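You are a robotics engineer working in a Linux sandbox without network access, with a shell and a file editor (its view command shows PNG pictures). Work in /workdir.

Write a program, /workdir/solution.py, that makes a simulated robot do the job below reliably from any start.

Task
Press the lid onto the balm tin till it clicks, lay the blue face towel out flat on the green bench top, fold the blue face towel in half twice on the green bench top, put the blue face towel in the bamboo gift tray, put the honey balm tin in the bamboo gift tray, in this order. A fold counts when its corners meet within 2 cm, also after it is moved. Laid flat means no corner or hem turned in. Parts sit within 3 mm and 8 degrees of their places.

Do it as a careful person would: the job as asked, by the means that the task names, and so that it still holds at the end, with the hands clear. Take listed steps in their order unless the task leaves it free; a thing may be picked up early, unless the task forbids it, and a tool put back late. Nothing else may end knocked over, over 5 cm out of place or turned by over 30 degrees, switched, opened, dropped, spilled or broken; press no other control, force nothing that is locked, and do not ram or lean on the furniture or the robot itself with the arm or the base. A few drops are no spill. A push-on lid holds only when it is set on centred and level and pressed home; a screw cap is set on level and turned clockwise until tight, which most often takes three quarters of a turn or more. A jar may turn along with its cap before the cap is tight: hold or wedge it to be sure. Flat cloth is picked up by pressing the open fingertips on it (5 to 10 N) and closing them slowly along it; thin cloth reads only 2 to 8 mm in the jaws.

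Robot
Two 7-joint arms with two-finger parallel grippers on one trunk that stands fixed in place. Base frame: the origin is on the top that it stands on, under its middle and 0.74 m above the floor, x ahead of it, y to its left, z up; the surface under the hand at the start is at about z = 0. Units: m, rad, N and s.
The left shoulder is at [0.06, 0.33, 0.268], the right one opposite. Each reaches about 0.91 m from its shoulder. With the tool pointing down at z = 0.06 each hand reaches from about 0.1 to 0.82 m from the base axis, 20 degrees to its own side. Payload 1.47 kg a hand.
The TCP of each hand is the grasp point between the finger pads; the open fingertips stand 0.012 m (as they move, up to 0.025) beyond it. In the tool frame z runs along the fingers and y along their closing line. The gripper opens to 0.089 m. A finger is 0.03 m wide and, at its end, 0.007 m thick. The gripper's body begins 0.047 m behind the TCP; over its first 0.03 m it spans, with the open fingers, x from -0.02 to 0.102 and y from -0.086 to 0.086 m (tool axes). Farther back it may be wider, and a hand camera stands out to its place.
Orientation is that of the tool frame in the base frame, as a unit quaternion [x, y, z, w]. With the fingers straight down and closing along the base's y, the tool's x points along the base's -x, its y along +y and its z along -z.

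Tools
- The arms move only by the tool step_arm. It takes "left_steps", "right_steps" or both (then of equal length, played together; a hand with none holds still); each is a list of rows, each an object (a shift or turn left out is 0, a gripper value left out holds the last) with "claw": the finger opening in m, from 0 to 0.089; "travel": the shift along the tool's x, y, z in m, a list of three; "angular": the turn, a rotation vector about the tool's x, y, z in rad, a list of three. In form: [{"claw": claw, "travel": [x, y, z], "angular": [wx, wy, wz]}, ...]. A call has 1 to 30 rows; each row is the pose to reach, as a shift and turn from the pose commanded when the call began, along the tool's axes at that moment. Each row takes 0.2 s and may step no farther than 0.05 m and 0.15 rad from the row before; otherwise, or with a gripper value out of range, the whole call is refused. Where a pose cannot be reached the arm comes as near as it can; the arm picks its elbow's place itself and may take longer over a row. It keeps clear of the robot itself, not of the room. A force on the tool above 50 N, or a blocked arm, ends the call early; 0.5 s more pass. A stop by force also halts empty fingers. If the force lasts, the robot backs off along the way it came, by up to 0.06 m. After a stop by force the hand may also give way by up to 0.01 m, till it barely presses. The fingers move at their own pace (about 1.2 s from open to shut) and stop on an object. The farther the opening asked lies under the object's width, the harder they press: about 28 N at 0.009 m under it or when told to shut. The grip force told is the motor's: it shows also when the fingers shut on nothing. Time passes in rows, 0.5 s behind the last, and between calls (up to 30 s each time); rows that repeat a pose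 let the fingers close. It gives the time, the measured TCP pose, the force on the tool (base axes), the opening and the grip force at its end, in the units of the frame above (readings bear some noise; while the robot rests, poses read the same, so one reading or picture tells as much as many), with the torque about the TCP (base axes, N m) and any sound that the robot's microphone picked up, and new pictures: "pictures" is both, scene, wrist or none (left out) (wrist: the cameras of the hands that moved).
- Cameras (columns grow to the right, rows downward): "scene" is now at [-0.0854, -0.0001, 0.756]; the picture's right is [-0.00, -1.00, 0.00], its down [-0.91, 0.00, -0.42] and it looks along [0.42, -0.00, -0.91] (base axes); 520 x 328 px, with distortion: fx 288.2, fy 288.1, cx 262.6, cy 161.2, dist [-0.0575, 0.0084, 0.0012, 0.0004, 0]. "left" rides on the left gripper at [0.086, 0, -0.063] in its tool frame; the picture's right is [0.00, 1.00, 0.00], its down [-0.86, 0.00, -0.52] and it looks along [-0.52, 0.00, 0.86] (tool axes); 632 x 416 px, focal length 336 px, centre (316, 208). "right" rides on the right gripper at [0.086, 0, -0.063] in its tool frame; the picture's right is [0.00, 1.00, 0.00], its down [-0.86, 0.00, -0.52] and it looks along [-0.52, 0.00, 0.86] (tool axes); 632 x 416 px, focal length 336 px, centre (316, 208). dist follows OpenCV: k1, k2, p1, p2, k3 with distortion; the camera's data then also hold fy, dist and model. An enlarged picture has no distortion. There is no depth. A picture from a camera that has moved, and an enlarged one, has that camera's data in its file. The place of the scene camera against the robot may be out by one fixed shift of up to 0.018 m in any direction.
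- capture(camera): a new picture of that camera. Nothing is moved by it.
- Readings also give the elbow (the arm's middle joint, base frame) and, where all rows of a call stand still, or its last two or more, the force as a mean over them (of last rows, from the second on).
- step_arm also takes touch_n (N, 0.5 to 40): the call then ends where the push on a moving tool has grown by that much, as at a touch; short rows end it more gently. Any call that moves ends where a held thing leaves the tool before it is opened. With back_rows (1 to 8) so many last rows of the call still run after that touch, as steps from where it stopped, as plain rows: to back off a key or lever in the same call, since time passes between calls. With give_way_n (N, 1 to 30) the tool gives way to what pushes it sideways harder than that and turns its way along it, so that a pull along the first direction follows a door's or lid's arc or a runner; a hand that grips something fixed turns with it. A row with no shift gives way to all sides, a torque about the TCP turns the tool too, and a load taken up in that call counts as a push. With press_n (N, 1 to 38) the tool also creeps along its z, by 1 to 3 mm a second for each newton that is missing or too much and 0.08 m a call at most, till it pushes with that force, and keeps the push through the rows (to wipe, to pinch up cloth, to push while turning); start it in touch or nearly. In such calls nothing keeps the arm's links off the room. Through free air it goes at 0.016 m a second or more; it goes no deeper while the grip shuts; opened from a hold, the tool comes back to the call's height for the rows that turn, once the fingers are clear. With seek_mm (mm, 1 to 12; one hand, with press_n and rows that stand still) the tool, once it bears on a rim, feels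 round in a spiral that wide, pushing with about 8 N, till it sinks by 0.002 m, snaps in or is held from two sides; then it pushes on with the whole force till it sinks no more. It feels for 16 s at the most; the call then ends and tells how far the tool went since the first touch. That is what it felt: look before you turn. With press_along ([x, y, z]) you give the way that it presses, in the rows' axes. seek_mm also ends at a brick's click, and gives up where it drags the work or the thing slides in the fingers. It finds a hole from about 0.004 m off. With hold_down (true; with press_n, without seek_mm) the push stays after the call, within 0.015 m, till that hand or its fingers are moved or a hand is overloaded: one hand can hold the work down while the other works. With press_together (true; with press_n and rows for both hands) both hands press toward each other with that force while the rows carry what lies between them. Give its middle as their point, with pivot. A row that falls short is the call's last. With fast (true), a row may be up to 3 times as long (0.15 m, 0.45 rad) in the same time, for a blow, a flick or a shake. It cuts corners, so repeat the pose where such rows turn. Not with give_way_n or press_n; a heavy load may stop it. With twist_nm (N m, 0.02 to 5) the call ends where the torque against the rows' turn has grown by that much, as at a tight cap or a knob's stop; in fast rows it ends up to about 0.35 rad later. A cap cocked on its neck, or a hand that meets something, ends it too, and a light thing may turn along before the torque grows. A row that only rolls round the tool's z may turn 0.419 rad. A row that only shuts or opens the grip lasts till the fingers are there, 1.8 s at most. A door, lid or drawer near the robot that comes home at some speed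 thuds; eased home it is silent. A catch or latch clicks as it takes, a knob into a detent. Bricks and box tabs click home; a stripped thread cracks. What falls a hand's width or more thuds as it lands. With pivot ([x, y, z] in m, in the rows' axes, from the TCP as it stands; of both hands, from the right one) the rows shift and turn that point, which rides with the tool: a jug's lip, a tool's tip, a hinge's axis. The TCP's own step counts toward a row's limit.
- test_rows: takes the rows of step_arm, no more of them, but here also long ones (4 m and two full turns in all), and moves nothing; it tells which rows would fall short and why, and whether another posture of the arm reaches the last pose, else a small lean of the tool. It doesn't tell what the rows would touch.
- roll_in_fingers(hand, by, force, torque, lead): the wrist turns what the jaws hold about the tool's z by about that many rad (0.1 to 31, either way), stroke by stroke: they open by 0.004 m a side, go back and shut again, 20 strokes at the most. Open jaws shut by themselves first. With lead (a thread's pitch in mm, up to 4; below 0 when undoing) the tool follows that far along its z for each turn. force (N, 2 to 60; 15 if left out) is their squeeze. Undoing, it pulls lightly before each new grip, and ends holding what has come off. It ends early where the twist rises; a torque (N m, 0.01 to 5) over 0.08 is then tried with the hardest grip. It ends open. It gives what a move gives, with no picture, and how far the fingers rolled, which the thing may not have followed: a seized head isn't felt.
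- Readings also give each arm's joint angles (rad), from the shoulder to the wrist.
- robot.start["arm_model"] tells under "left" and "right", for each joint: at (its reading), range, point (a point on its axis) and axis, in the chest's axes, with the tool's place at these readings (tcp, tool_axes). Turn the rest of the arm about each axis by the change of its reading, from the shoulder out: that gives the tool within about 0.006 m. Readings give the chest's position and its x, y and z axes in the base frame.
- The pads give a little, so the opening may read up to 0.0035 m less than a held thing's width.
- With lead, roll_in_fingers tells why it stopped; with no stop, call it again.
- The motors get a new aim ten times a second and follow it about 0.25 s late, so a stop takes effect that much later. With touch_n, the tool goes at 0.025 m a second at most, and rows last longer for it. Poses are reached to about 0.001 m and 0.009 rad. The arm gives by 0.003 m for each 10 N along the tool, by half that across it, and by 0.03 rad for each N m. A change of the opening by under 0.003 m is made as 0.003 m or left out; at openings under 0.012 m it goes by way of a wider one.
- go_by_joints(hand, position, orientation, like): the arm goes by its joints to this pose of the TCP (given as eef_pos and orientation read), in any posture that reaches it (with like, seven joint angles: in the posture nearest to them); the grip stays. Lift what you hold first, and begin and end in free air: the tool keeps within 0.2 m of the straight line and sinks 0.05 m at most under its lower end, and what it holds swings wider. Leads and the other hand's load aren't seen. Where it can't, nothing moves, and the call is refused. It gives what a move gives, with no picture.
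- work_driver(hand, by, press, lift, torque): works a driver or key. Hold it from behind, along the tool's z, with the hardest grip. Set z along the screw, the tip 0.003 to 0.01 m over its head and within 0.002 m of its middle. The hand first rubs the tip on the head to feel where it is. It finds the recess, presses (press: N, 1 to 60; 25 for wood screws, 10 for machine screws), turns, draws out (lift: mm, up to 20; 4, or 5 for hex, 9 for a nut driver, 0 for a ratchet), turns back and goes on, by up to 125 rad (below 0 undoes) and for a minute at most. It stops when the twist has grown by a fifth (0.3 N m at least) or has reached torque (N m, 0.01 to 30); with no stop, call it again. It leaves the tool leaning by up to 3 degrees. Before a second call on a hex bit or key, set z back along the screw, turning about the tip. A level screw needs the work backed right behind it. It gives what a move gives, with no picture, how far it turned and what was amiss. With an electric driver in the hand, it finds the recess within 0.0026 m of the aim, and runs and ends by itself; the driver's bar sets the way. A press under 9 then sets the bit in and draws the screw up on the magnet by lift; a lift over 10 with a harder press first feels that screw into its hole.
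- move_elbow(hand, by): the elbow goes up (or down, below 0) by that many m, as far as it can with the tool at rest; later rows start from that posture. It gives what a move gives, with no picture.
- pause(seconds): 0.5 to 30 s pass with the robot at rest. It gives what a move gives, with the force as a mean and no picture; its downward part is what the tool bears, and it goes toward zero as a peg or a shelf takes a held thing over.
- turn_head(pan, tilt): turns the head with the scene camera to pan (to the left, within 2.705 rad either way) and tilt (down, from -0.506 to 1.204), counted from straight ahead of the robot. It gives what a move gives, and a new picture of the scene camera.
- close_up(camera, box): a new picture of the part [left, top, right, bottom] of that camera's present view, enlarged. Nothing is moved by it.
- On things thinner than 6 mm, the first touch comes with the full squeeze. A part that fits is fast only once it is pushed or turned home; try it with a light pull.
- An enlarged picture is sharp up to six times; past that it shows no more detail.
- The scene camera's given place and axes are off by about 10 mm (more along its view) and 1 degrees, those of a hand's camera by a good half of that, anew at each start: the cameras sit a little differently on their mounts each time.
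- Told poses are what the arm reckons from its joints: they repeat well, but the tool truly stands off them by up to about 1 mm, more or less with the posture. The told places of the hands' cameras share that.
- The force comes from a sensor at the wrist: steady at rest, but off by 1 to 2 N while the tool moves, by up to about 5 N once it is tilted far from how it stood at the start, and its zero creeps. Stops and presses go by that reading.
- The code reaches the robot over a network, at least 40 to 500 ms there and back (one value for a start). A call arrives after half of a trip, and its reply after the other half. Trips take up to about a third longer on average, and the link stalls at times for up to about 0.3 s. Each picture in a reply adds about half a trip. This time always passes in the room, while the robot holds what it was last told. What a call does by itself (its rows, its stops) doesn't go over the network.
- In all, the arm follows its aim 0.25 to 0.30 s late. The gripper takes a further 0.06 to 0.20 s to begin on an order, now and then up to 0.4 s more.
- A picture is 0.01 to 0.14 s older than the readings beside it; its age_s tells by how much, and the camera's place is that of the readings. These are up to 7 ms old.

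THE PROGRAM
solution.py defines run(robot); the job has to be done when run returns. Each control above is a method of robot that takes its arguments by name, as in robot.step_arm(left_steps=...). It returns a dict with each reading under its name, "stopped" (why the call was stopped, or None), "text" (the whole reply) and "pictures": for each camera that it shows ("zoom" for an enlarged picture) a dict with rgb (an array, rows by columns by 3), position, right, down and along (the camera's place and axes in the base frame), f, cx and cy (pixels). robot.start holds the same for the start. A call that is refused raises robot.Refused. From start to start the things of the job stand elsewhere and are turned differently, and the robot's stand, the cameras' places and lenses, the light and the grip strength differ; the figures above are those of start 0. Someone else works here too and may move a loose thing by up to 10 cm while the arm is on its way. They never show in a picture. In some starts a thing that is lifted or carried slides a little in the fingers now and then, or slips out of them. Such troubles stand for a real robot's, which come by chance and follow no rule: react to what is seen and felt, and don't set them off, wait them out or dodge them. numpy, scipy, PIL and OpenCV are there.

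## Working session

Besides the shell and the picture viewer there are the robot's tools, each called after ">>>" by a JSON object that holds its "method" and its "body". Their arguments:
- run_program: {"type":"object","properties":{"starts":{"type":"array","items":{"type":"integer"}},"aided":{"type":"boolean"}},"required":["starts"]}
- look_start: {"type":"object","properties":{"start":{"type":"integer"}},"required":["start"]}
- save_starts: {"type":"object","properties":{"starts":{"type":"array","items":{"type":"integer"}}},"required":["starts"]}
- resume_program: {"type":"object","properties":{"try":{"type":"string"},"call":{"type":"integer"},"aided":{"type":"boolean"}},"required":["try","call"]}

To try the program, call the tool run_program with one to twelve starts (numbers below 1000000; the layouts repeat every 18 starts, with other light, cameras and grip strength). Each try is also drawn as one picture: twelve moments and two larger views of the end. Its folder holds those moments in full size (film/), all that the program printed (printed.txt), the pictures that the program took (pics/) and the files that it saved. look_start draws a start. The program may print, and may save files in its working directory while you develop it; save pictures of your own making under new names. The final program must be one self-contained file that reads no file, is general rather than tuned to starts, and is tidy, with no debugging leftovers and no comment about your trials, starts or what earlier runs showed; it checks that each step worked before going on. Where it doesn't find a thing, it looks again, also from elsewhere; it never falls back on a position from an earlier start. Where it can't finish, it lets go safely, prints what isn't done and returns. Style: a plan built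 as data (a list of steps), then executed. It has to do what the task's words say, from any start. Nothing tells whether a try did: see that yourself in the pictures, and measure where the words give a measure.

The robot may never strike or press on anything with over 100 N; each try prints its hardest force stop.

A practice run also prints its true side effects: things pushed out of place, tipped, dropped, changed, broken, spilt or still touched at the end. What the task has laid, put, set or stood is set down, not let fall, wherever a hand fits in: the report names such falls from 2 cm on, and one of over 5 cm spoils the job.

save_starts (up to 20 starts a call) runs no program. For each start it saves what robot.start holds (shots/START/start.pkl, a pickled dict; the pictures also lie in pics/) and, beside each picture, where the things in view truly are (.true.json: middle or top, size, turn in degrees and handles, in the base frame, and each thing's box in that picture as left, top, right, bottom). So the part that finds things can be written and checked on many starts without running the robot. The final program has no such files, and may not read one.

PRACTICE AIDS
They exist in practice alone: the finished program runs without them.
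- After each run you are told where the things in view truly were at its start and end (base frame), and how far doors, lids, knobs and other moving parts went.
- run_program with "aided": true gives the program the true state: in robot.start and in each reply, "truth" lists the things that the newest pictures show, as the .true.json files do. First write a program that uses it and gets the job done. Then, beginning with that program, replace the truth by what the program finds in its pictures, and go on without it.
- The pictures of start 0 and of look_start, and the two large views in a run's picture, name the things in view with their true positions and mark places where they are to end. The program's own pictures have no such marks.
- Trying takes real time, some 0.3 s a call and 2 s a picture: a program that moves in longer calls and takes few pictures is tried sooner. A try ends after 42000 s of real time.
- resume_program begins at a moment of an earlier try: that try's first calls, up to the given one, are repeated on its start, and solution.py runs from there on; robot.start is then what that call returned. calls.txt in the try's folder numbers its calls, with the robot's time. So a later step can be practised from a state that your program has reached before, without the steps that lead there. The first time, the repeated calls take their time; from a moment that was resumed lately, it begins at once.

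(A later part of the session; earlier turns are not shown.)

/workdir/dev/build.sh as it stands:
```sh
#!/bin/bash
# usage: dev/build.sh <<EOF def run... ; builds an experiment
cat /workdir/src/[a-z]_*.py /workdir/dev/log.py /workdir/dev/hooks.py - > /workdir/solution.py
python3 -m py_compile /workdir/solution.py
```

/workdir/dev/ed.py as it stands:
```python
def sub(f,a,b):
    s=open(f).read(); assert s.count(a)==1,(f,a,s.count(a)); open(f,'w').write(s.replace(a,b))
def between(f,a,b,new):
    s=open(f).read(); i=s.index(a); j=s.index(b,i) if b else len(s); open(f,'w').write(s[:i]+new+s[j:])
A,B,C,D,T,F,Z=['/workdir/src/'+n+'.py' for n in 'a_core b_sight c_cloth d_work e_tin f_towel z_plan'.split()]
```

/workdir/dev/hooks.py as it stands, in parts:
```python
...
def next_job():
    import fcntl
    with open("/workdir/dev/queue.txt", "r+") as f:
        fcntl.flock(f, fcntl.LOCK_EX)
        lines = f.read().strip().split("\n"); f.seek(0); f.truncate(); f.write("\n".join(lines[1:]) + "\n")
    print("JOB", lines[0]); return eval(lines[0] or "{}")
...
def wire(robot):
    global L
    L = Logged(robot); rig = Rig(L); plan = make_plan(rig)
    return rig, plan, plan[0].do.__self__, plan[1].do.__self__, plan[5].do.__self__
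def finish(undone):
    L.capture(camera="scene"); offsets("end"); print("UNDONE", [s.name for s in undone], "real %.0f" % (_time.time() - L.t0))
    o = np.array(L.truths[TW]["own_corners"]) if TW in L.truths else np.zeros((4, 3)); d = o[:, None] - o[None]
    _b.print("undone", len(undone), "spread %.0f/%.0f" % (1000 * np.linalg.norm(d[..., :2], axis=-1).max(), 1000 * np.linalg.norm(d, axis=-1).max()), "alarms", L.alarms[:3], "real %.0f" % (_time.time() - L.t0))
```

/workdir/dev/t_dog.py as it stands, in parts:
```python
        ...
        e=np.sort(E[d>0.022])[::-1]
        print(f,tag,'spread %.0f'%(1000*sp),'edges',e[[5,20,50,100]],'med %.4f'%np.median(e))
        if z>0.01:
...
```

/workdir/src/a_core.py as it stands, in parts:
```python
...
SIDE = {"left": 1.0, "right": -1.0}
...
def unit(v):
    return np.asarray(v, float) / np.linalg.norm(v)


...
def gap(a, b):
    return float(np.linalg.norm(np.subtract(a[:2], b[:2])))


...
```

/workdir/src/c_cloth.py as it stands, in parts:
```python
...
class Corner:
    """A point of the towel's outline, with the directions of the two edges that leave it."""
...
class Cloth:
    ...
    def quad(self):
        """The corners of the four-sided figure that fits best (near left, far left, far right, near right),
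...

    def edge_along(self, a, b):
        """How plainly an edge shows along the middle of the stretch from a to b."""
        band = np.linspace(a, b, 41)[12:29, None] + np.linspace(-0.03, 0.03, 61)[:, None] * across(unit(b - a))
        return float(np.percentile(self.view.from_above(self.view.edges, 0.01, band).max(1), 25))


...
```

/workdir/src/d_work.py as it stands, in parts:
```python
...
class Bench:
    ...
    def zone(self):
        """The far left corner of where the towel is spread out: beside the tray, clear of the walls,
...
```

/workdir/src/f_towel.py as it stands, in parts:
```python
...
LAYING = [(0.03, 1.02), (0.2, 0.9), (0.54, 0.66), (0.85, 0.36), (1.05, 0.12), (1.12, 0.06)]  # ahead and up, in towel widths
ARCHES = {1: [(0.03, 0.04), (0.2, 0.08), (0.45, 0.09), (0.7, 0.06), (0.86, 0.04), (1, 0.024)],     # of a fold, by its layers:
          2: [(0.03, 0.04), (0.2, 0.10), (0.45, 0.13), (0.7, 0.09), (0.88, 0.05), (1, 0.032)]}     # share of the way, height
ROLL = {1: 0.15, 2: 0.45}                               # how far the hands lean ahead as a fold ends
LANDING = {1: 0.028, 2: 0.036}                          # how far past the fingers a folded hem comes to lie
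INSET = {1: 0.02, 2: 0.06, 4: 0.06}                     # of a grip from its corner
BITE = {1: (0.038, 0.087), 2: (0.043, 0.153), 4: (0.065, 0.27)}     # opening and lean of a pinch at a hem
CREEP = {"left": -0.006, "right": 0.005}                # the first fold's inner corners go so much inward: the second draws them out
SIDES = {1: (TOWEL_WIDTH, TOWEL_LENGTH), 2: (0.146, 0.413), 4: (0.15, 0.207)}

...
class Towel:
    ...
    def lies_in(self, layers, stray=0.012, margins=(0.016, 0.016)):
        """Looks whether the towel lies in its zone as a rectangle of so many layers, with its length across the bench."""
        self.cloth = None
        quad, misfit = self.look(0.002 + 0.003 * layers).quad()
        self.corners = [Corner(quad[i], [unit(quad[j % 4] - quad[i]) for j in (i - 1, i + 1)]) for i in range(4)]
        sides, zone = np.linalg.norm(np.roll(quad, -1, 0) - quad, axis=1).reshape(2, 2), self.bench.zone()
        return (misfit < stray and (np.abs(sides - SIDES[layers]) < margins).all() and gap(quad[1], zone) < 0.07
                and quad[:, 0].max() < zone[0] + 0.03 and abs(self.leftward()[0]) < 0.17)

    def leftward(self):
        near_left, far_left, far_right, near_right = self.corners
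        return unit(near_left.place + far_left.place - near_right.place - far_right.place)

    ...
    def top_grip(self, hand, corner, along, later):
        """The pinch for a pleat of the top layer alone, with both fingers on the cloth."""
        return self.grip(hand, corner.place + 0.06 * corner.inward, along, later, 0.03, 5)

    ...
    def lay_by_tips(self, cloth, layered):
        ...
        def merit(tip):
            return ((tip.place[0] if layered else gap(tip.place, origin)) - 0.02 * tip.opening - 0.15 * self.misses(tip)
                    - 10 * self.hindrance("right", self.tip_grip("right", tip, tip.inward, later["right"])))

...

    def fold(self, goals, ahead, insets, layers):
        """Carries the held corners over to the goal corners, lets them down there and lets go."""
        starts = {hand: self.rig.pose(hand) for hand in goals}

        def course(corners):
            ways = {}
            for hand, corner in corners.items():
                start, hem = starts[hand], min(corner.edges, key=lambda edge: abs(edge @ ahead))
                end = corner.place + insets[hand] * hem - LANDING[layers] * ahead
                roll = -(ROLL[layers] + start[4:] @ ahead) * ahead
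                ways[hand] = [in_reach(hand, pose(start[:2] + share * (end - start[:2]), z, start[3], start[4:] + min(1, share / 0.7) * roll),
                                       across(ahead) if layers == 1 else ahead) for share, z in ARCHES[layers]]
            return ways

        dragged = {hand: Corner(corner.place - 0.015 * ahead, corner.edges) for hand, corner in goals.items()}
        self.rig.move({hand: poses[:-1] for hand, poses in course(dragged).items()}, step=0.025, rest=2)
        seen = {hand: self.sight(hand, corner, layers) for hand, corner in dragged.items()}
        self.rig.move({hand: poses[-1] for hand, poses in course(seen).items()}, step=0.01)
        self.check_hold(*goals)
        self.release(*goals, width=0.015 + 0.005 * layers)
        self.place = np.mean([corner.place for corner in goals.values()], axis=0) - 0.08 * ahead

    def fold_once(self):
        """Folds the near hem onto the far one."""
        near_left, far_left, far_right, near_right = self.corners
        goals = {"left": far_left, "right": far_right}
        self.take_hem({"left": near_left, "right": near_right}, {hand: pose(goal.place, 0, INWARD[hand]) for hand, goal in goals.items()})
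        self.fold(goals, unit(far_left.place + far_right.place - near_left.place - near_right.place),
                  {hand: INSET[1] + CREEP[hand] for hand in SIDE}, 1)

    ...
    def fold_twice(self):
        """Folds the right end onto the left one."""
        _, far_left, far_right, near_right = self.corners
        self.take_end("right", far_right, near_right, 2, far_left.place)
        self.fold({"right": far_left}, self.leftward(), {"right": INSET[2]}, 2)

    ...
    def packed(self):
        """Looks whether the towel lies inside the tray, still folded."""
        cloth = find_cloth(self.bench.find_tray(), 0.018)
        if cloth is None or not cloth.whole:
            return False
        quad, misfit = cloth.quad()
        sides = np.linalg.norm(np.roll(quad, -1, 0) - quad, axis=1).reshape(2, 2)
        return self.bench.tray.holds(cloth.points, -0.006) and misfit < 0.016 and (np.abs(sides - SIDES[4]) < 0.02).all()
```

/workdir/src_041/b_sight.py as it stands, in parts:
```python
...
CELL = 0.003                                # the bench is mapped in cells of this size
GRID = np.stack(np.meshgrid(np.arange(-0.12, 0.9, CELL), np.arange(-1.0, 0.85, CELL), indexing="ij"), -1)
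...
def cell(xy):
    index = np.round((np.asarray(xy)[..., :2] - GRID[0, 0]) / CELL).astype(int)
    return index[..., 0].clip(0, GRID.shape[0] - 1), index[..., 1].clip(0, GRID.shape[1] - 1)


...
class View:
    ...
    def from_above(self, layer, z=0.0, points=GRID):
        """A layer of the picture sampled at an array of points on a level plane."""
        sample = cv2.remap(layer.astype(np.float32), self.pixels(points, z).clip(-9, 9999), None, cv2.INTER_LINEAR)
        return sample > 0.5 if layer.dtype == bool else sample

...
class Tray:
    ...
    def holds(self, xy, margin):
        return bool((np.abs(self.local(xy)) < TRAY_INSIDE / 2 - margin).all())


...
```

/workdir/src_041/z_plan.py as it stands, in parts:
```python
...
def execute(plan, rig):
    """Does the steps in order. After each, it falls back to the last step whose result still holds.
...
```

View /workdir/v/dog.png

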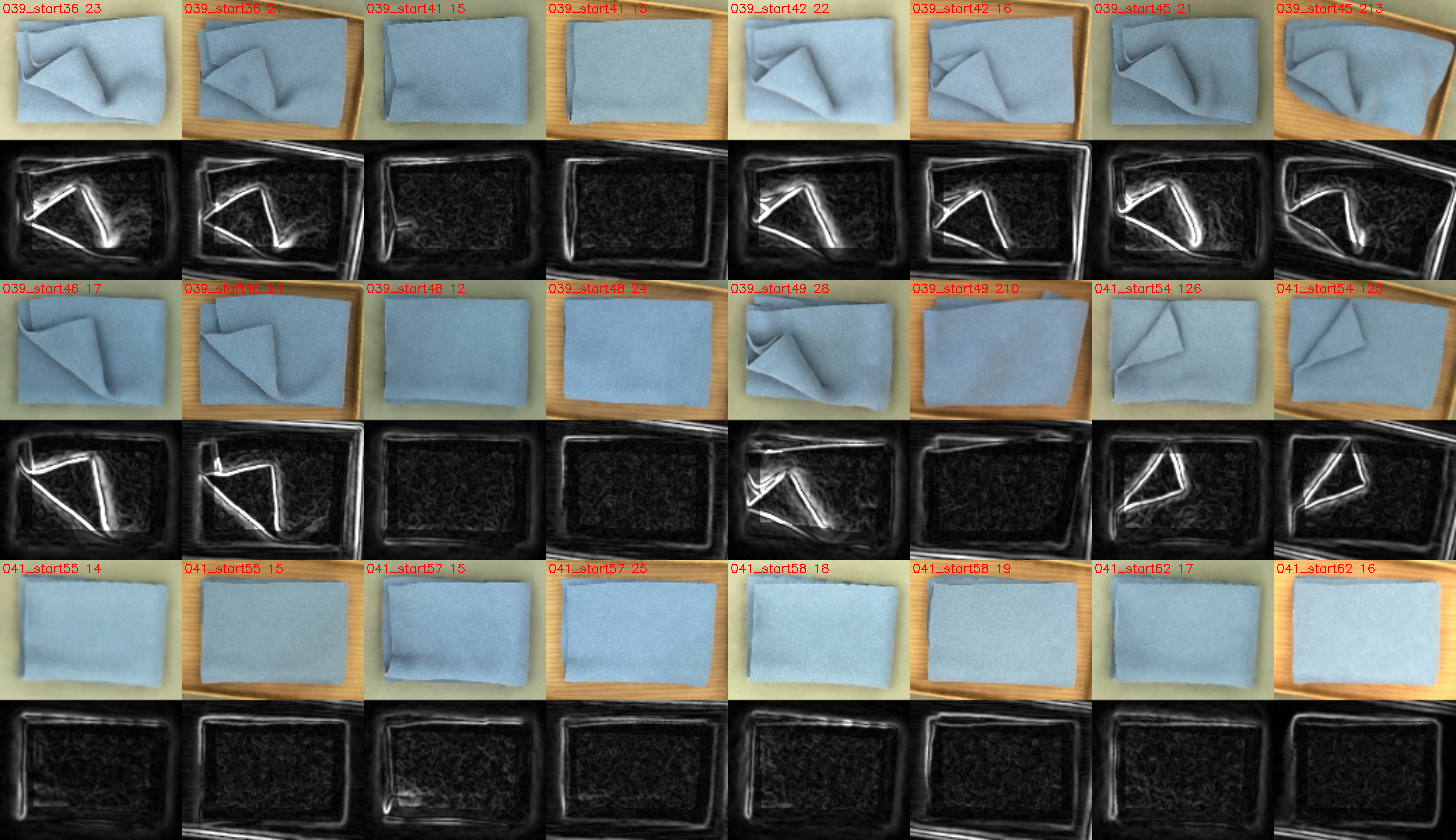

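```bash
cd /workdir && python3 - <<'EOF'
exec(open('/workdir/dev/ed.py').read())
sub(C,'''    def edge_along(self, a, b):''','''    def smooth(self):
        """Whether no edge shows well inside the outline, as that of a turned corner would."""
        inside = cv2.fillPoly(np.zeros(GRID.shape[:2], np.uint8), [np.stack(cell(self.points)[::-1], 1).astype(np.int32)], 1)
        inner = CELL * cv2.distanceTransform(inside, cv2.DIST_L2, 5) > 0.024
        return (self.view.from_above(self.view.edges, self.z)[inner] > 0.05).sum() < 16

    def edge_along(self, a, b):''')
between(F,'ARCHES = ','SIDES = ','''ARCHES = {1: [(0.03, 0.04), (0.2, 0.08), (0.45, 0.09), (0.7, 0.06), (0.86, 0.04), (1, 0.024)],     # of a fold, by its layers:
          2: [(0.03, 0.04), (0.2, 0.10), (0.45, 0.13), (0.7, 0.09), (0.86, 0.055), (0.95, 0.045), (1, 0.032)]}   # share of the way, height
ROLL = {1: 0.15, 2: 0.35}                               # how far the hands lean ahead as a fold ends
LANDING = {1: 0.034, 2: 0.043}                          # how far past the fingers a folded hem comes to lie
INSET = {1: 0.02, 2: 0.045, 4: 0.06}                    # of a grip from its corner
BITE = {1: (0.038, 0.087), 2: (0.05, 0.24), 4: (0.075, 0.25)}       # opening and lean of a pinch at a hem
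CREEP = {1: {"left": -0.0045, "right": 0.005}, 2: {"right": -0.005}}    # along the hem, against the layers' shift in the second fold
''')
sub(F,'''        return (misfit < stray and (np.abs(sides - SIDES[layers]) < margins).all() and gap(quad[1], zone) < 0.07
                and quad[:, 0].max() < zone[0] + 0.03 and abs(self.leftward()[0]) < 0.17)''','''        return (misfit < stray and (np.abs(sides - SIDES[layers]) < margins).all() and self.cloth.smooth()
                and gap(quad[1], zone) < 0.07 and quad[:, 0].max() < zone[0] + 0.03 and abs(self.leftward()[0]) < 0.17)''')
sub(F,"def fold(self, goals, ahead, insets, layers):","def fold(self, goals, ahead, layers):")
sub(F,"end = corner.place + insets[hand] * hem - LANDING","end = corner.place + (INSET[layers] + CREEP[layers][hand]) * hem - LANDING")
sub(F,'''        self.fold(goals, unit(far_left.place + far_right.place - near_left.place - near_right.place),
                  {hand: INSET[1] + CREEP[hand] for hand in SIDE}, 1)''','''        self.fold(goals, unit(far_left.place + far_right.place - near_left.place - near_right.place), 1)''')
sub(F,'''self.leftward(), {"right": INSET[2]}, 2)''','''self.leftward(), 2)''')
sub(F,"dragged = {hand: Corner(corner.place - 0.015 * ahead, corner.edges)","dragged = {hand: Corner(corner.place - 0.4 * BITE[layers][0] * ahead, corner.edges)")
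sub(F,'''        return self.bench.tray.holds(cloth.points, -0.006) and misfit < 0.016 and (np.abs(sides - SIDES[4]) < 0.02).all()''','''        return self.bench.tray.holds(cloth.points, -0.006) and misfit < 0.016 and (np.abs(sides - SIDES[4]) < 0.02).all() and cloth.smooth()''')
sub(F,"corner.place + 0.06 * corner.inward, along, later, 0.03, 5)","corner.place + 0.065 * corner.inward, along, later, 0.04, 7)")
sub(F,"return ((tip.place[0] if layered else gap(tip.place, origin))","return ((tip.place @ (1, 0.2 * (cloth.spread < 0.35)) if layered else gap(tip.place, origin))")
EOF
cat > dev/full_run.py <<'EOF'
def run(robot):
    r, plan, b, t, w = wire(robot)
    for k, v in next_job().items():
        globals()[k].update(v)
    plan = [s._replace(tries=min(s.tries, 9 if "flat" in s.name else 3 if "tin" in s.name else 2)) for s in plan]
    finish(execute(plan, r))
EOF
cat >> dev/t_dog.py <<'EOF'
EOF
sed -i "s|'med %.4f'%np.median(e))|'med %.4f'%np.median(e),c.smooth())|" dev/t_dog.py; python3 dev/t_dog.py runs/039_start{36,41,49} runs/041_start{54,57} | cut -c6-160
: > dev/queue.txt; dev/build.sh < dev/full_run.py && echo built
```

```text
039_start36/pics/176_right.png lies_in 1 True spread 511 edges [0.015 0.014 0.013 0.012] med 0.0045 True
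039_start36/pics/196_right.png lies_in 2 True spread 417 edges [0.093 0.085 0.04  0.024] med 0.0057 True
039_start36/pics/212_right.png lies_in 4 True spread 23 edges [0.178 0.14  0.114 0.094] med 0.0116 False
039_start36/pics/230_left.png packed True spread 21 edges [0.123 0.103 0.084 0.072] med 0.0084 False
039_start41/pics/139_right.png lies_in 1 True spread 513 edges [0.017 0.015 0.014 0.014] med 0.0050 True
039_start41/pics/229_right.png lies_in 1 True spread 511 edges [0.024 0.019 0.017 0.015] med 0.0050 True
039_start41/pics/249_right.png lies_in 2 True spread 414 edges [0.027 0.025 0.022 0.02 ] med 0.0057 True
039_start41/pics/266_right.png lies_in 4 True spread 15 edges [0.036 0.028 0.02  0.017] med 0.0060 True
039_start41/pics/284_left.png packed True spread 15 edges [0.018 0.016 0.014 0.012] med 0.0053 True
039_start49/pics/208_right.png lies_in 1 True spread 507 edges [0.019 0.017 0.015 0.014] med 0.0051 True
039_start49/pics/227_right.png lies_in 2 True spread 417 edges [0.041 0.038 0.035 0.033] med 0.0066 True
039_start49/pics/243_right.png lies_in 4 True spread 28 edges [0.144 0.127 0.109 0.091] med 0.0104 False
039_start49/pics/260_left.png packed False spread 210 edges [0.014 0.012 0.011 0.01 ] med 0.0046 True
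041_start54/pics/072_right.png lies_in 1 True spread 512 edges [0.017 0.016 0.014 0.014] med 0.0049 True
041_start54/pics/093_right.png lies_in 2 True spread 420 edges [0.021 0.018 0.017 0.016] med 0.0056 True
041_start54/pics/109_right.png lies_in 4 True spread 126 edges [0.121 0.103 0.082 0.066] med 0.0073 False
041_start54/pics/127_left.png packed True spread 125 edges [0.081 0.076 0.068 0.06 ] med 0.0058 False
041_start57/pics/151_right.png lies_in 1 True spread 511 edges [0.017 0.016 0.015 0.014] med 0.0052 True
041_start57/pics/174_right.png lies_in 2 True spread 418 edges [0.022 0.021 0.019 0.017] med 0.0061 True
041_start57/pics/190_right.png lies_in 4 True spread 15 edges [0.038 0.034 0.029 0.023] med 0.0062 True
041_start57/pics/207_left.png packed True spread 25 edges [0.019 0.016 0.014 0.012] med 0.0053 True
built
```

>>> {"method": "run_program", "body": {"starts": [72,74,75,76,77,80,81,82,84,85,86,87], "aided": true}}

```text
start 72: the program ran to its end; ended at 578 s after 272 calls; force stops 0; side effects: none; picture: runs/042_start72/film.png
truly, at the start (base frame, m): balm tin lid middle [0.208, 0.346, 0.013], turned -105.0 degrees; blue face towel middle [0.337, -0.326, 0.02], its own corners [[0.337, -0.219, 0.017], [0.42, -0.267, 0.003], [0.398, -0.281, 0.028], [0.184, -0.374, 0.004]], 27% lying open; green bench top top [0.314, 0.005, 0.0], turned -90.0 degrees; bamboo gift tray inside top [0.465, 0.284, 0.005], turned -8.0 degrees; honey balm tin middle [0.287, 0.231, 0.022], turned 96.0 degrees; bamboo gift tray middle [0.465, 0.284, 0.014], turned -8.0 degrees; balm board middle [0.257, 0.3, 0.005], turned -90.0 degrees
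truly, at the end (base frame, m): balm tin lid middle [0.306, 0.464, 0.022], turned -80.0 degrees; blue face towel middle [0.489, -0.164, 0.007], its own corners [[0.324, -0.045, 0.005], [0.578, 0.08, 0.021], [0.386, -0.274, 0.003], [0.475, -0.384, 0.004]], 59% lying open; green bench top top [0.314, 0.005, 0.0], turned -90.0 degrees; bamboo gift tray inside top [0.465, 0.284, 0.005], turned -8.0 degrees; honey balm tin middle [0.306, 0.464, 0.013], turned 172.0 degrees; balm board middle [0.257, 0.3, 0.005], turned -90.0 degrees; bamboo gift tray middle [0.465, 0.284, 0.014], turned -8.0 degrees
undone 6 spread 475/476 alarms [] real 1821

start 74: the program ran to its end; ended at 344 s after 172 calls; force stops 0; side effects: none; picture: runs/042_start74/film.png
truly, at the start (base frame, m): balm tin lid middle [0.195, 0.453, 0.006], turned -119.0 degrees; blue face towel middle [0.338, -0.289, 0.02], its own corners [[0.335, -0.178, 0.015], [0.415, -0.23, 0.003], [0.403, -0.247, 0.022], [0.181, -0.332, 0.004]], 27% lying open; green bench top top [0.315, 0.005, 0.0], turned -90.0 degrees; bamboo gift tray inside top [0.459, 0.331, 0.005], turned -6.0 degrees; honey balm tin middle [0.235, 0.341, 0.022], turned -33.0 degrees
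truly, at the end (base frame, m): balm tin lid middle [0.475, 0.458, 0.027], turned -69.0 degrees; blue face towel middle [0.464, 0.319, 0.018], its own corners [[0.537, 0.411, 0.008], [0.529, 0.428, 0.009], [0.534, 0.415, 0.019], [0.541, 0.409, 0.024]], 26% lying open; green bench top top [0.315, 0.005, 0.0], turned -90.0 degrees; bamboo gift tray inside top [0.459, 0.331, 0.005], turned -6.0 degrees; honey balm tin middle [0.475, 0.458, 0.018], turned 107.0 degrees; bamboo gift tray middle [0.459, 0.331, 0.014], turned -6.0 degrees; balm board middle [0.257, 0.3, 0.005], turned -90.0 degrees
undone 0 spread 22/27 alarms [] real 976

start 75: the program ran to its end; ended at 691 s after 371 calls; force stops 0; side effects: pressed on wally- with the arm or base; picture: runs/042_start75/film.png
truly, at the start (base frame, m): balm tin lid middle [0.151, 0.538, 0.006], turned -61.0 degrees; blue face towel middle [0.414, -0.185, 0.02], its own corners [[0.368, -0.078, 0.007], [0.47, -0.101, 0.003], [0.469, -0.121, 0.003], [0.298, -0.256, 0.003]], 28% lying open; green bench top top [0.314, 0.105, 0.0], turned -90.0 degrees; bamboo gift tray inside top [0.464, 0.383, 0.005], turned 6.0 degrees; honey balm tin middle [0.227, 0.342, 0.022], turned -132.0 degrees
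truly, at the end (base frame, m): balm tin lid middle [0.274, 0.558, 0.022], turned -148.0 degrees; blue face towel middle [0.443, -0.107, 0.003], its own corners [[0.592, 0.1, 0.01], [0.297, 0.103, 0.008], [0.3, -0.311, 0.003], [0.595, -0.313, 0.003]], 100% lying open; green bench top top [0.314, 0.105, 0.0], turned -90.0 degrees; bamboo gift tray inside top [0.464, 0.383, 0.005], turned 6.0 degrees; balm board middle [0.257, 0.4, 0.005], turned -90.0 degrees; bamboo gift tray middle [0.464, 0.383, 0.014], turned 6.0 degrees
undone 5 spread 512/512 alarms [(98, 'stopped (right hand): the arm was blocked (forearm on something outside); the commanded po', ['the right forearm leant on something, up to 50 N']), (99, '', ['the right forearm leant on something, up to 5 N']), (110, 'stopped (right hand): the arm was blocked (forearm on something outside); the commanded po', ['the right forearm leant on something, up to 50 N'])] real 2053

start 76: the program ran to its end; ended at 418 s after 226 calls; force stops 0; side effects: none; picture: runs/042_start76/film.png
truly, at the start (base frame, m): balm tin lid middle [0.255, 0.294, 0.012], turned 72.0 degrees; blue face towel middle [0.386, -0.237, 0.02], its own corners [[0.382, -0.125, 0.013], [0.464, -0.176, 0.003], [0.451, -0.198, 0.027], [0.234, -0.271, 0.003]], 27% lying open; green bench top top [0.315, 0.105, 0.0], turned -90.0 degrees; bamboo gift tray inside top [0.474, 0.399, 0.005], turned -8.0 degrees; honey balm tin middle [0.19, 0.369, 0.021], turned 156.0 degrees; balm board middle [0.241, 0.38, 0.005], turned -98.0 degrees; bamboo gift tray middle [0.474, 0.399, 0.014], turned -8.0 degrees
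truly, at the end (base frame, m): balm tin lid middle [0.488, 0.527, 0.027], turned 142.0 degrees; blue face towel middle [0.471, 0.384, 0.017], its own corners [[0.547, 0.474, 0.008], [0.541, 0.488, 0.011], [0.547, 0.478, 0.018], [0.553, 0.47, 0.023]], 27% lying open; green bench top top [0.315, 0.105, 0.0], turned -90.0 degrees; bamboo gift tray inside top [0.474, 0.399, 0.005], turned -8.0 degrees; honey balm tin middle [0.488, 0.527, 0.018], turned -160.0 degrees; bamboo gift tray middle [0.474, 0.399, 0.014], turned -8.0 degrees; balm board middle [0.24, 0.38, 0.005], turned -99.0 degrees
undone 0 spread 22/25 alarms [(3, 'stopped (right hand): the arm was blocked; the commanded pose is now the measured one', ['the right wrist leant on something, up to 44 N']), (4, 'stopped (right hand): the arm was blocked (hand on something outside); the commanded pose ', ['the right wrist leant on something, up to 53 N']), (5, '', ['the right wrist leant on something, up to 9 N'])] real 1131

start 77: the program ran to its end; ended at 731 s after 363 calls; force stops 0; side effects: face towel is still touched; picture: runs/042_start77/film.png
truly, at the start (base frame, m): balm tin lid middle [0.23, 0.472, 0.014], turned -87.0 degrees; blue face towel middle [0.325, -0.163, 0.02], its own corners [[0.272, -0.07, 0.012], [0.372, -0.077, 0.003], [0.352, -0.094, 0.022], [0.222, -0.278, 0.003]], 26% lying open; green bench top top [0.315, 0.105, 0.0], turned -90.0 degrees; bamboo gift tray inside top [0.457, 0.433, 0.005], turned 4.0 degrees; honey balm tin middle [0.293, 0.352, 0.022], turned 100.0 degrees; balm board middle [0.257, 0.4, 0.005], turned -90.0 degrees
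truly, at the end (base frame, m): blue face towel middle [0.353, -0.112, 0.011], its own corners [[0.178, -0.166, 0.003], [0.199, -0.156, 0.003], [0.553, -0.191, 0.003], [0.534, -0.182, 0.009]], 41% lying open; green bench top top [0.315, 0.105, 0.0], turned -90.0 degrees; bamboo gift tray inside top [0.457, 0.433, 0.005], turned 4.0 degrees; bamboo gift tray middle [0.457, 0.433, 0.014], turned 4.0 degrees; balm board middle [0.257, 0.4, 0.005], turned -90.0 degrees
undone 6 spread 376/376 alarms [(95, 'stopped (right hand): the arm was blocked (forearm on something outside); the commanded po', ['the right forearm leant on something, up to 46 N']), (107, 'stopped (right hand): the arm was blocked (forearm on something outside); the commanded po', ['the right forearm leant on something, up to 40 N']), (108, 'stopped (right hand): the arm was blocked (forearm on something outside); the commanded po', ['the right forearm leant on something, up to 24 N'])] real 2191

start 80: the program ran to its end; ended at 652 s after 292 calls; force stops 0; side effects: none; picture: runs/042_start80/film.png
truly, at the start (base frame, m): balm tin lid middle [-0.006, 0.209, 0.006], turned 130.0 degrees; blue face towel middle [0.296, -0.32, 0.021], its own corners [[0.267, -0.212, 0.003], [0.364, -0.243, 0.003], [0.333, -0.261, 0.011], [0.166, -0.358, 0.014]], 26% lying open; green bench top top [0.215, -0.095, 0.0], turned -90.0 degrees; bamboo gift tray inside top [0.373, 0.223, 0.005], turned -2.0 degrees; honey balm tin middle [0.194, 0.184, 0.022], turned -73.0 degrees; bamboo gift tray middle [0.373, 0.223, 0.014], turned -2.0 degrees
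truly, at the end (base frame, m): balm tin lid middle [0.196, 0.045, 0.022], turned 172.0 degrees; blue face towel middle [0.437, -0.221, 0.012], its own corners [[0.506, -0.128, 0.018], [0.51, -0.146, 0.022], [0.506, -0.105, 0.006], [0.505, -0.105, 0.012]], 28% lying open; green bench top top [0.215, -0.095, 0.0], turned -90.0 degrees; bamboo gift tray inside top [0.373, 0.223, 0.005], turned -2.0 degrees; honey balm tin middle [0.196, 0.045, 0.013], turned -64.0 degrees; bamboo gift tray middle [0.373, 0.223, 0.014], turned -2.0 degrees; balm board middle [0.157, 0.2, 0.005], turned -90.0 degrees
undone 6 spread 41/44 alarms [] real 2152

start 81: the program ran to its end; ended at 618 s after 286 calls; force stops 0; side effects: none; picture: runs/042_start81/film.png
truly, at the start (base frame, m): balm tin lid middle [0.227, 0.445, 0.006], turned 51.0 degrees; blue face towel middle [0.317, -0.307, 0.021], its own corners [[0.266, -0.216, 0.025], [0.366, -0.219, 0.003], [0.339, -0.244, 0.011], [0.2, -0.409, 0.004]], 27% lying open; green bench top top [0.315, 0.005, 0.0], turned -90.0 degrees; bamboo gift tray inside top [0.447, 0.288, 0.005], turned -5.0 degrees; honey balm tin middle [0.188, 0.271, 0.022], turned 55.0 degrees; bamboo gift tray middle [0.447, 0.288, 0.014], turned -5.0 degrees; balm board middle [0.229, 0.293, 0.005], turned -101.0 degrees
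truly, at the end (base frame, m): balm tin lid middle [0.307, 0.531, 0.022], turned 65.0 degrees; blue face towel middle [0.442, -0.169, 0.003], its own corners [[0.591, 0.034, 0.012], [0.297, 0.043, 0.006], [0.299, -0.373, 0.003], [0.593, -0.376, 0.004]], 100% lying open; green bench top top [0.315, 0.005, 0.0], turned -90.0 degrees; bamboo gift tray inside top [0.447, 0.288, 0.005], turned -5.0 degrees; bamboo gift tray middle [0.447, 0.288, 0.014], turned -5.0 degrees; balm board middle [0.229, 0.289, 0.005], turned -101.0 degrees
undone 5 spread 513/513 alarms [] real 1868

start 82: the program ran to its end; ended at 308 s after 195 calls; force stops 0; side effects: face towel is still touched; picture: runs/042_start82/film.png
truly, at the start (base frame, m): balm tin lid middle [0.165, 0.496, 0.006], turned 64.0 degrees; blue face towel middle [0.418, -0.145, 0.021], its own corners [[0.37, -0.051, 0.015], [0.466, -0.057, 0.003], [0.456, -0.074, 0.013], [0.312, -0.262, 0.003]], 26% lying open; green bench top top [0.314, 0.105, 0.0], turned -90.0 degrees; bamboo gift tray inside top [0.457, 0.434, 0.005], turned -1.0 degrees; honey balm tin middle [0.298, 0.31, 0.021], turned 8.0 degrees
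truly, at the end (base frame, m): balm tin lid middle [0.266, 0.57, 0.022], turned 57.0 degrees; blue face towel middle [0.358, -0.075, 0.013], its own corners [[0.242, -0.19, 0.004], [0.278, -0.082, 0.003], [0.367, 0.035, 0.003], [0.542, -0.121, 0.003]], 39% lying open; green bench top top [0.314, 0.105, 0.0], turned -90.0 degrees; bamboo gift tray inside top [0.457, 0.434, 0.005], turned -1.0 degrees; bamboo gift tray middle [0.457, 0.434, 0.014], turned -1.0 degrees; balm board middle [0.257, 0.4, 0.005], turned -90.0 degrees
undone 6 spread 308/308 alarms [] real 847

start 84: the program ran to its end; ended at 792 s after 409 calls; force stops 0; side effects: none; picture: runs/042_start84/film.png
truly, at the start (base frame, m): balm tin lid middle [0.12, 0.561, 0.006], turned 43.0 degrees; blue face towel middle [0.375, -0.255, 0.02], its own corners [[0.374, -0.146, 0.01], [0.455, -0.2, 0.003], [0.439, -0.216, 0.016], [0.223, -0.299, 0.004]], 27% lying open; green bench top top [0.264, 0.105, 0.0], turned -90.0 degrees; bamboo gift tray inside top [0.427, 0.402, 0.005], turned -7.0 degrees; honey balm tin middle [0.205, 0.326, 0.022], turned 46.0 degrees
truly, at the end (base frame, m): balm tin lid middle [0.234, 0.554, 0.022], turned -28.0 degrees; blue face towel middle [0.383, 0.106, 0.023], its own corners [[0.313, 0.044, 0.009], [0.405, -0.021, 0.029], [0.419, 0.082, 0.003], [0.425, 0.131, 0.003]], 22% lying open; green bench top top [0.264, 0.105, 0.0], turned -90.0 degrees; bamboo gift tray inside top [0.427, 0.402, 0.005], turned -7.0 degrees; honey balm tin middle [0.234, 0.554, 0.013], turned 91.0 degrees; bamboo gift tray middle [0.427, 0.402, 0.014], turned -7.0 degrees; balm board middle [0.207, 0.4, 0.005], turned -90.0 degrees
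undone 6 spread 153/155 alarms [(148, 'stopped in row 21 (right hand): the arm was blocked (forearm on something outside); the co', ['the right forearm leant on something, up to 40 N']), (149, 'stopped in row 11 (left hand): the force on the tool changed by as much as was asked; the ', ['the right forearm leant on something, up to 16 N']), (305, 'stopped (right hand): the arm was blocked (forearm on something outside); the commanded po', ['the right forearm leant on something, up to 58 N'])] real 2567

start 85: the program ran to its end; ended at 659 s after 307 calls; force stops 0; side effects: none; picture: runs/042_start85/film.png
truly, at the start (base frame, m): balm tin lid middle [0.139, 0.221, 0.006], turned -169.0 degrees; blue face towel middle [0.412, -0.351, 0.021], its own corners [[0.415, -0.245, 0.018], [0.496, -0.298, 0.003], [0.472, -0.309, 0.01], [0.261, -0.392, 0.003]], 26% lying open; green bench top top [0.315, -0.095, 0.0], turned -90.0 degrees; bamboo gift tray inside top [0.448, 0.195, 0.005], turned 0.0 degrees; honey balm tin middle [0.226, 0.119, 0.022], turned 172.0 degrees; bamboo gift tray middle [0.448, 0.195, 0.014], turned 0.0 degrees; balm board middle [0.257, 0.2, 0.005], turned -90.0 degrees
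truly, at the end (base frame, m): balm tin lid middle [0.32, 0.441, 0.022], turned -101.0 degrees; blue face towel middle [0.395, -0.134, 0.015], its own corners [[0.469, -0.086, 0.025], [0.449, -0.128, 0.035], [0.28, -0.046, 0.003], [0.209, -0.17, 0.005]], 36% lying open; green bench top top [0.315, -0.095, 0.0], turned -90.0 degrees; bamboo gift tray inside top [0.448, 0.195, 0.005], turned 0.0 degrees; honey balm tin middle [0.32, 0.441, 0.013], turned -58.0 degrees; bamboo gift tray middle [0.448, 0.195, 0.014], turned 0.0 degrees; balm board middle [0.257, 0.2, 0.005], turned -90.0 degrees
undone 6 spread 273/274 alarms [(219, 'stopped in row 4 (left hand): the held thing left the tool; the commanded pose is now the ', []), (263, 'stopped in row 9 (right hand): the held thing left the tool; the commanded pose is now the', [])] real 2090

start 86: the program ran to its end; ended at 269 s after 195 calls; force stops 0; side effects: face towel is still touched; picture: runs/042_start86/film.png
truly, at the start (base frame, m): balm tin lid middle [0.228, 0.438, 0.013], turned 104.0 degrees; blue face towel middle [0.334, -0.19, 0.02], its own corners [[0.341, -0.083, 0.013], [0.421, -0.135, 0.003], [0.396, -0.147, 0.009], [0.185, -0.214, 0.004]], 26% lying open; green bench top top [0.264, 0.055, 0.0], turned -90.0 degrees; bamboo gift tray inside top [0.401, 0.386, 0.005], turned -2.0 degrees; honey balm tin middle [0.24, 0.268, 0.022], turned 95.0 degrees
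truly, at the end (base frame, m): balm tin lid middle [0.239, 0.496, 0.022], turned 73.0 degrees; blue face towel middle [0.334, -0.191, 0.02], its own corners [[0.341, -0.082, 0.012], [0.421, -0.135, 0.003], [0.396, -0.148, 0.01], [0.181, -0.218, 0.005]], 25% lying open; green bench top top [0.264, 0.055, 0.0], turned -90.0 degrees; bamboo gift tray inside top [0.401, 0.386, 0.005], turned -2.0 degrees; honey balm tin middle [0.239, 0.496, 0.013], turned 175.0 degrees; bamboo gift tray middle [0.401, 0.386, 0.014], turned -2.0 degrees; balm board middle [0.207, 0.35, 0.005], turned -90.0 degrees
undone 6 spread 254/254 alarms [(85, 'stopped (right hand): the arm was blocked (forearm on something outside); the commanded po', ['the right forearm leant on something, up to 32 N'])] real 681

start 87: the program ran to its end; ended at 854 s after 361 calls; force stops 0; side effects: none; picture: runs/042_start87/film.png
truly, at the start (base frame, m): balm tin lid middle [0.133, 0.201, 0.006], turned -60.0 degrees; blue face towel middle [0.35, -0.221, 0.02], its own corners [[0.37, -0.114, 0.006], [0.442, -0.178, 0.003], [0.421, -0.19, 0.009], [0.205, -0.217, 0.003]], 26% lying open; green bench top top [0.265, 0.055, 0.0], turned -90.0 degrees; bamboo gift tray inside top [0.392, 0.381, 0.005], turned 2.0 degrees; honey balm tin middle [0.235, 0.281, 0.022], turned -80.0 degrees; bamboo gift tray middle [0.392, 0.381, 0.014], turned 2.0 degrees; balm board middle [0.207, 0.35, 0.005], turned -90.0 degrees
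truly, at the end (base frame, m): blue face towel middle [0.481, -0.052, 0.009], its own corners [[0.509, -0.29, 0.041], [0.384, -0.222, 0.003], [0.455, 0.185, 0.011], [0.357, 0.081, 0.007]], 53% lying open; green bench top top [0.265, 0.055, 0.0], turned -90.0 degrees; bamboo gift tray inside top [0.392, 0.381, 0.005], turned 2.0 degrees; bamboo gift tray middle [0.392, 0.381, 0.014], turned 2.0 degrees; balm board middle [0.207, 0.35, 0.005], turned -90.0 degrees
undone 6 spread 478/479 alarms [] real 2728
```

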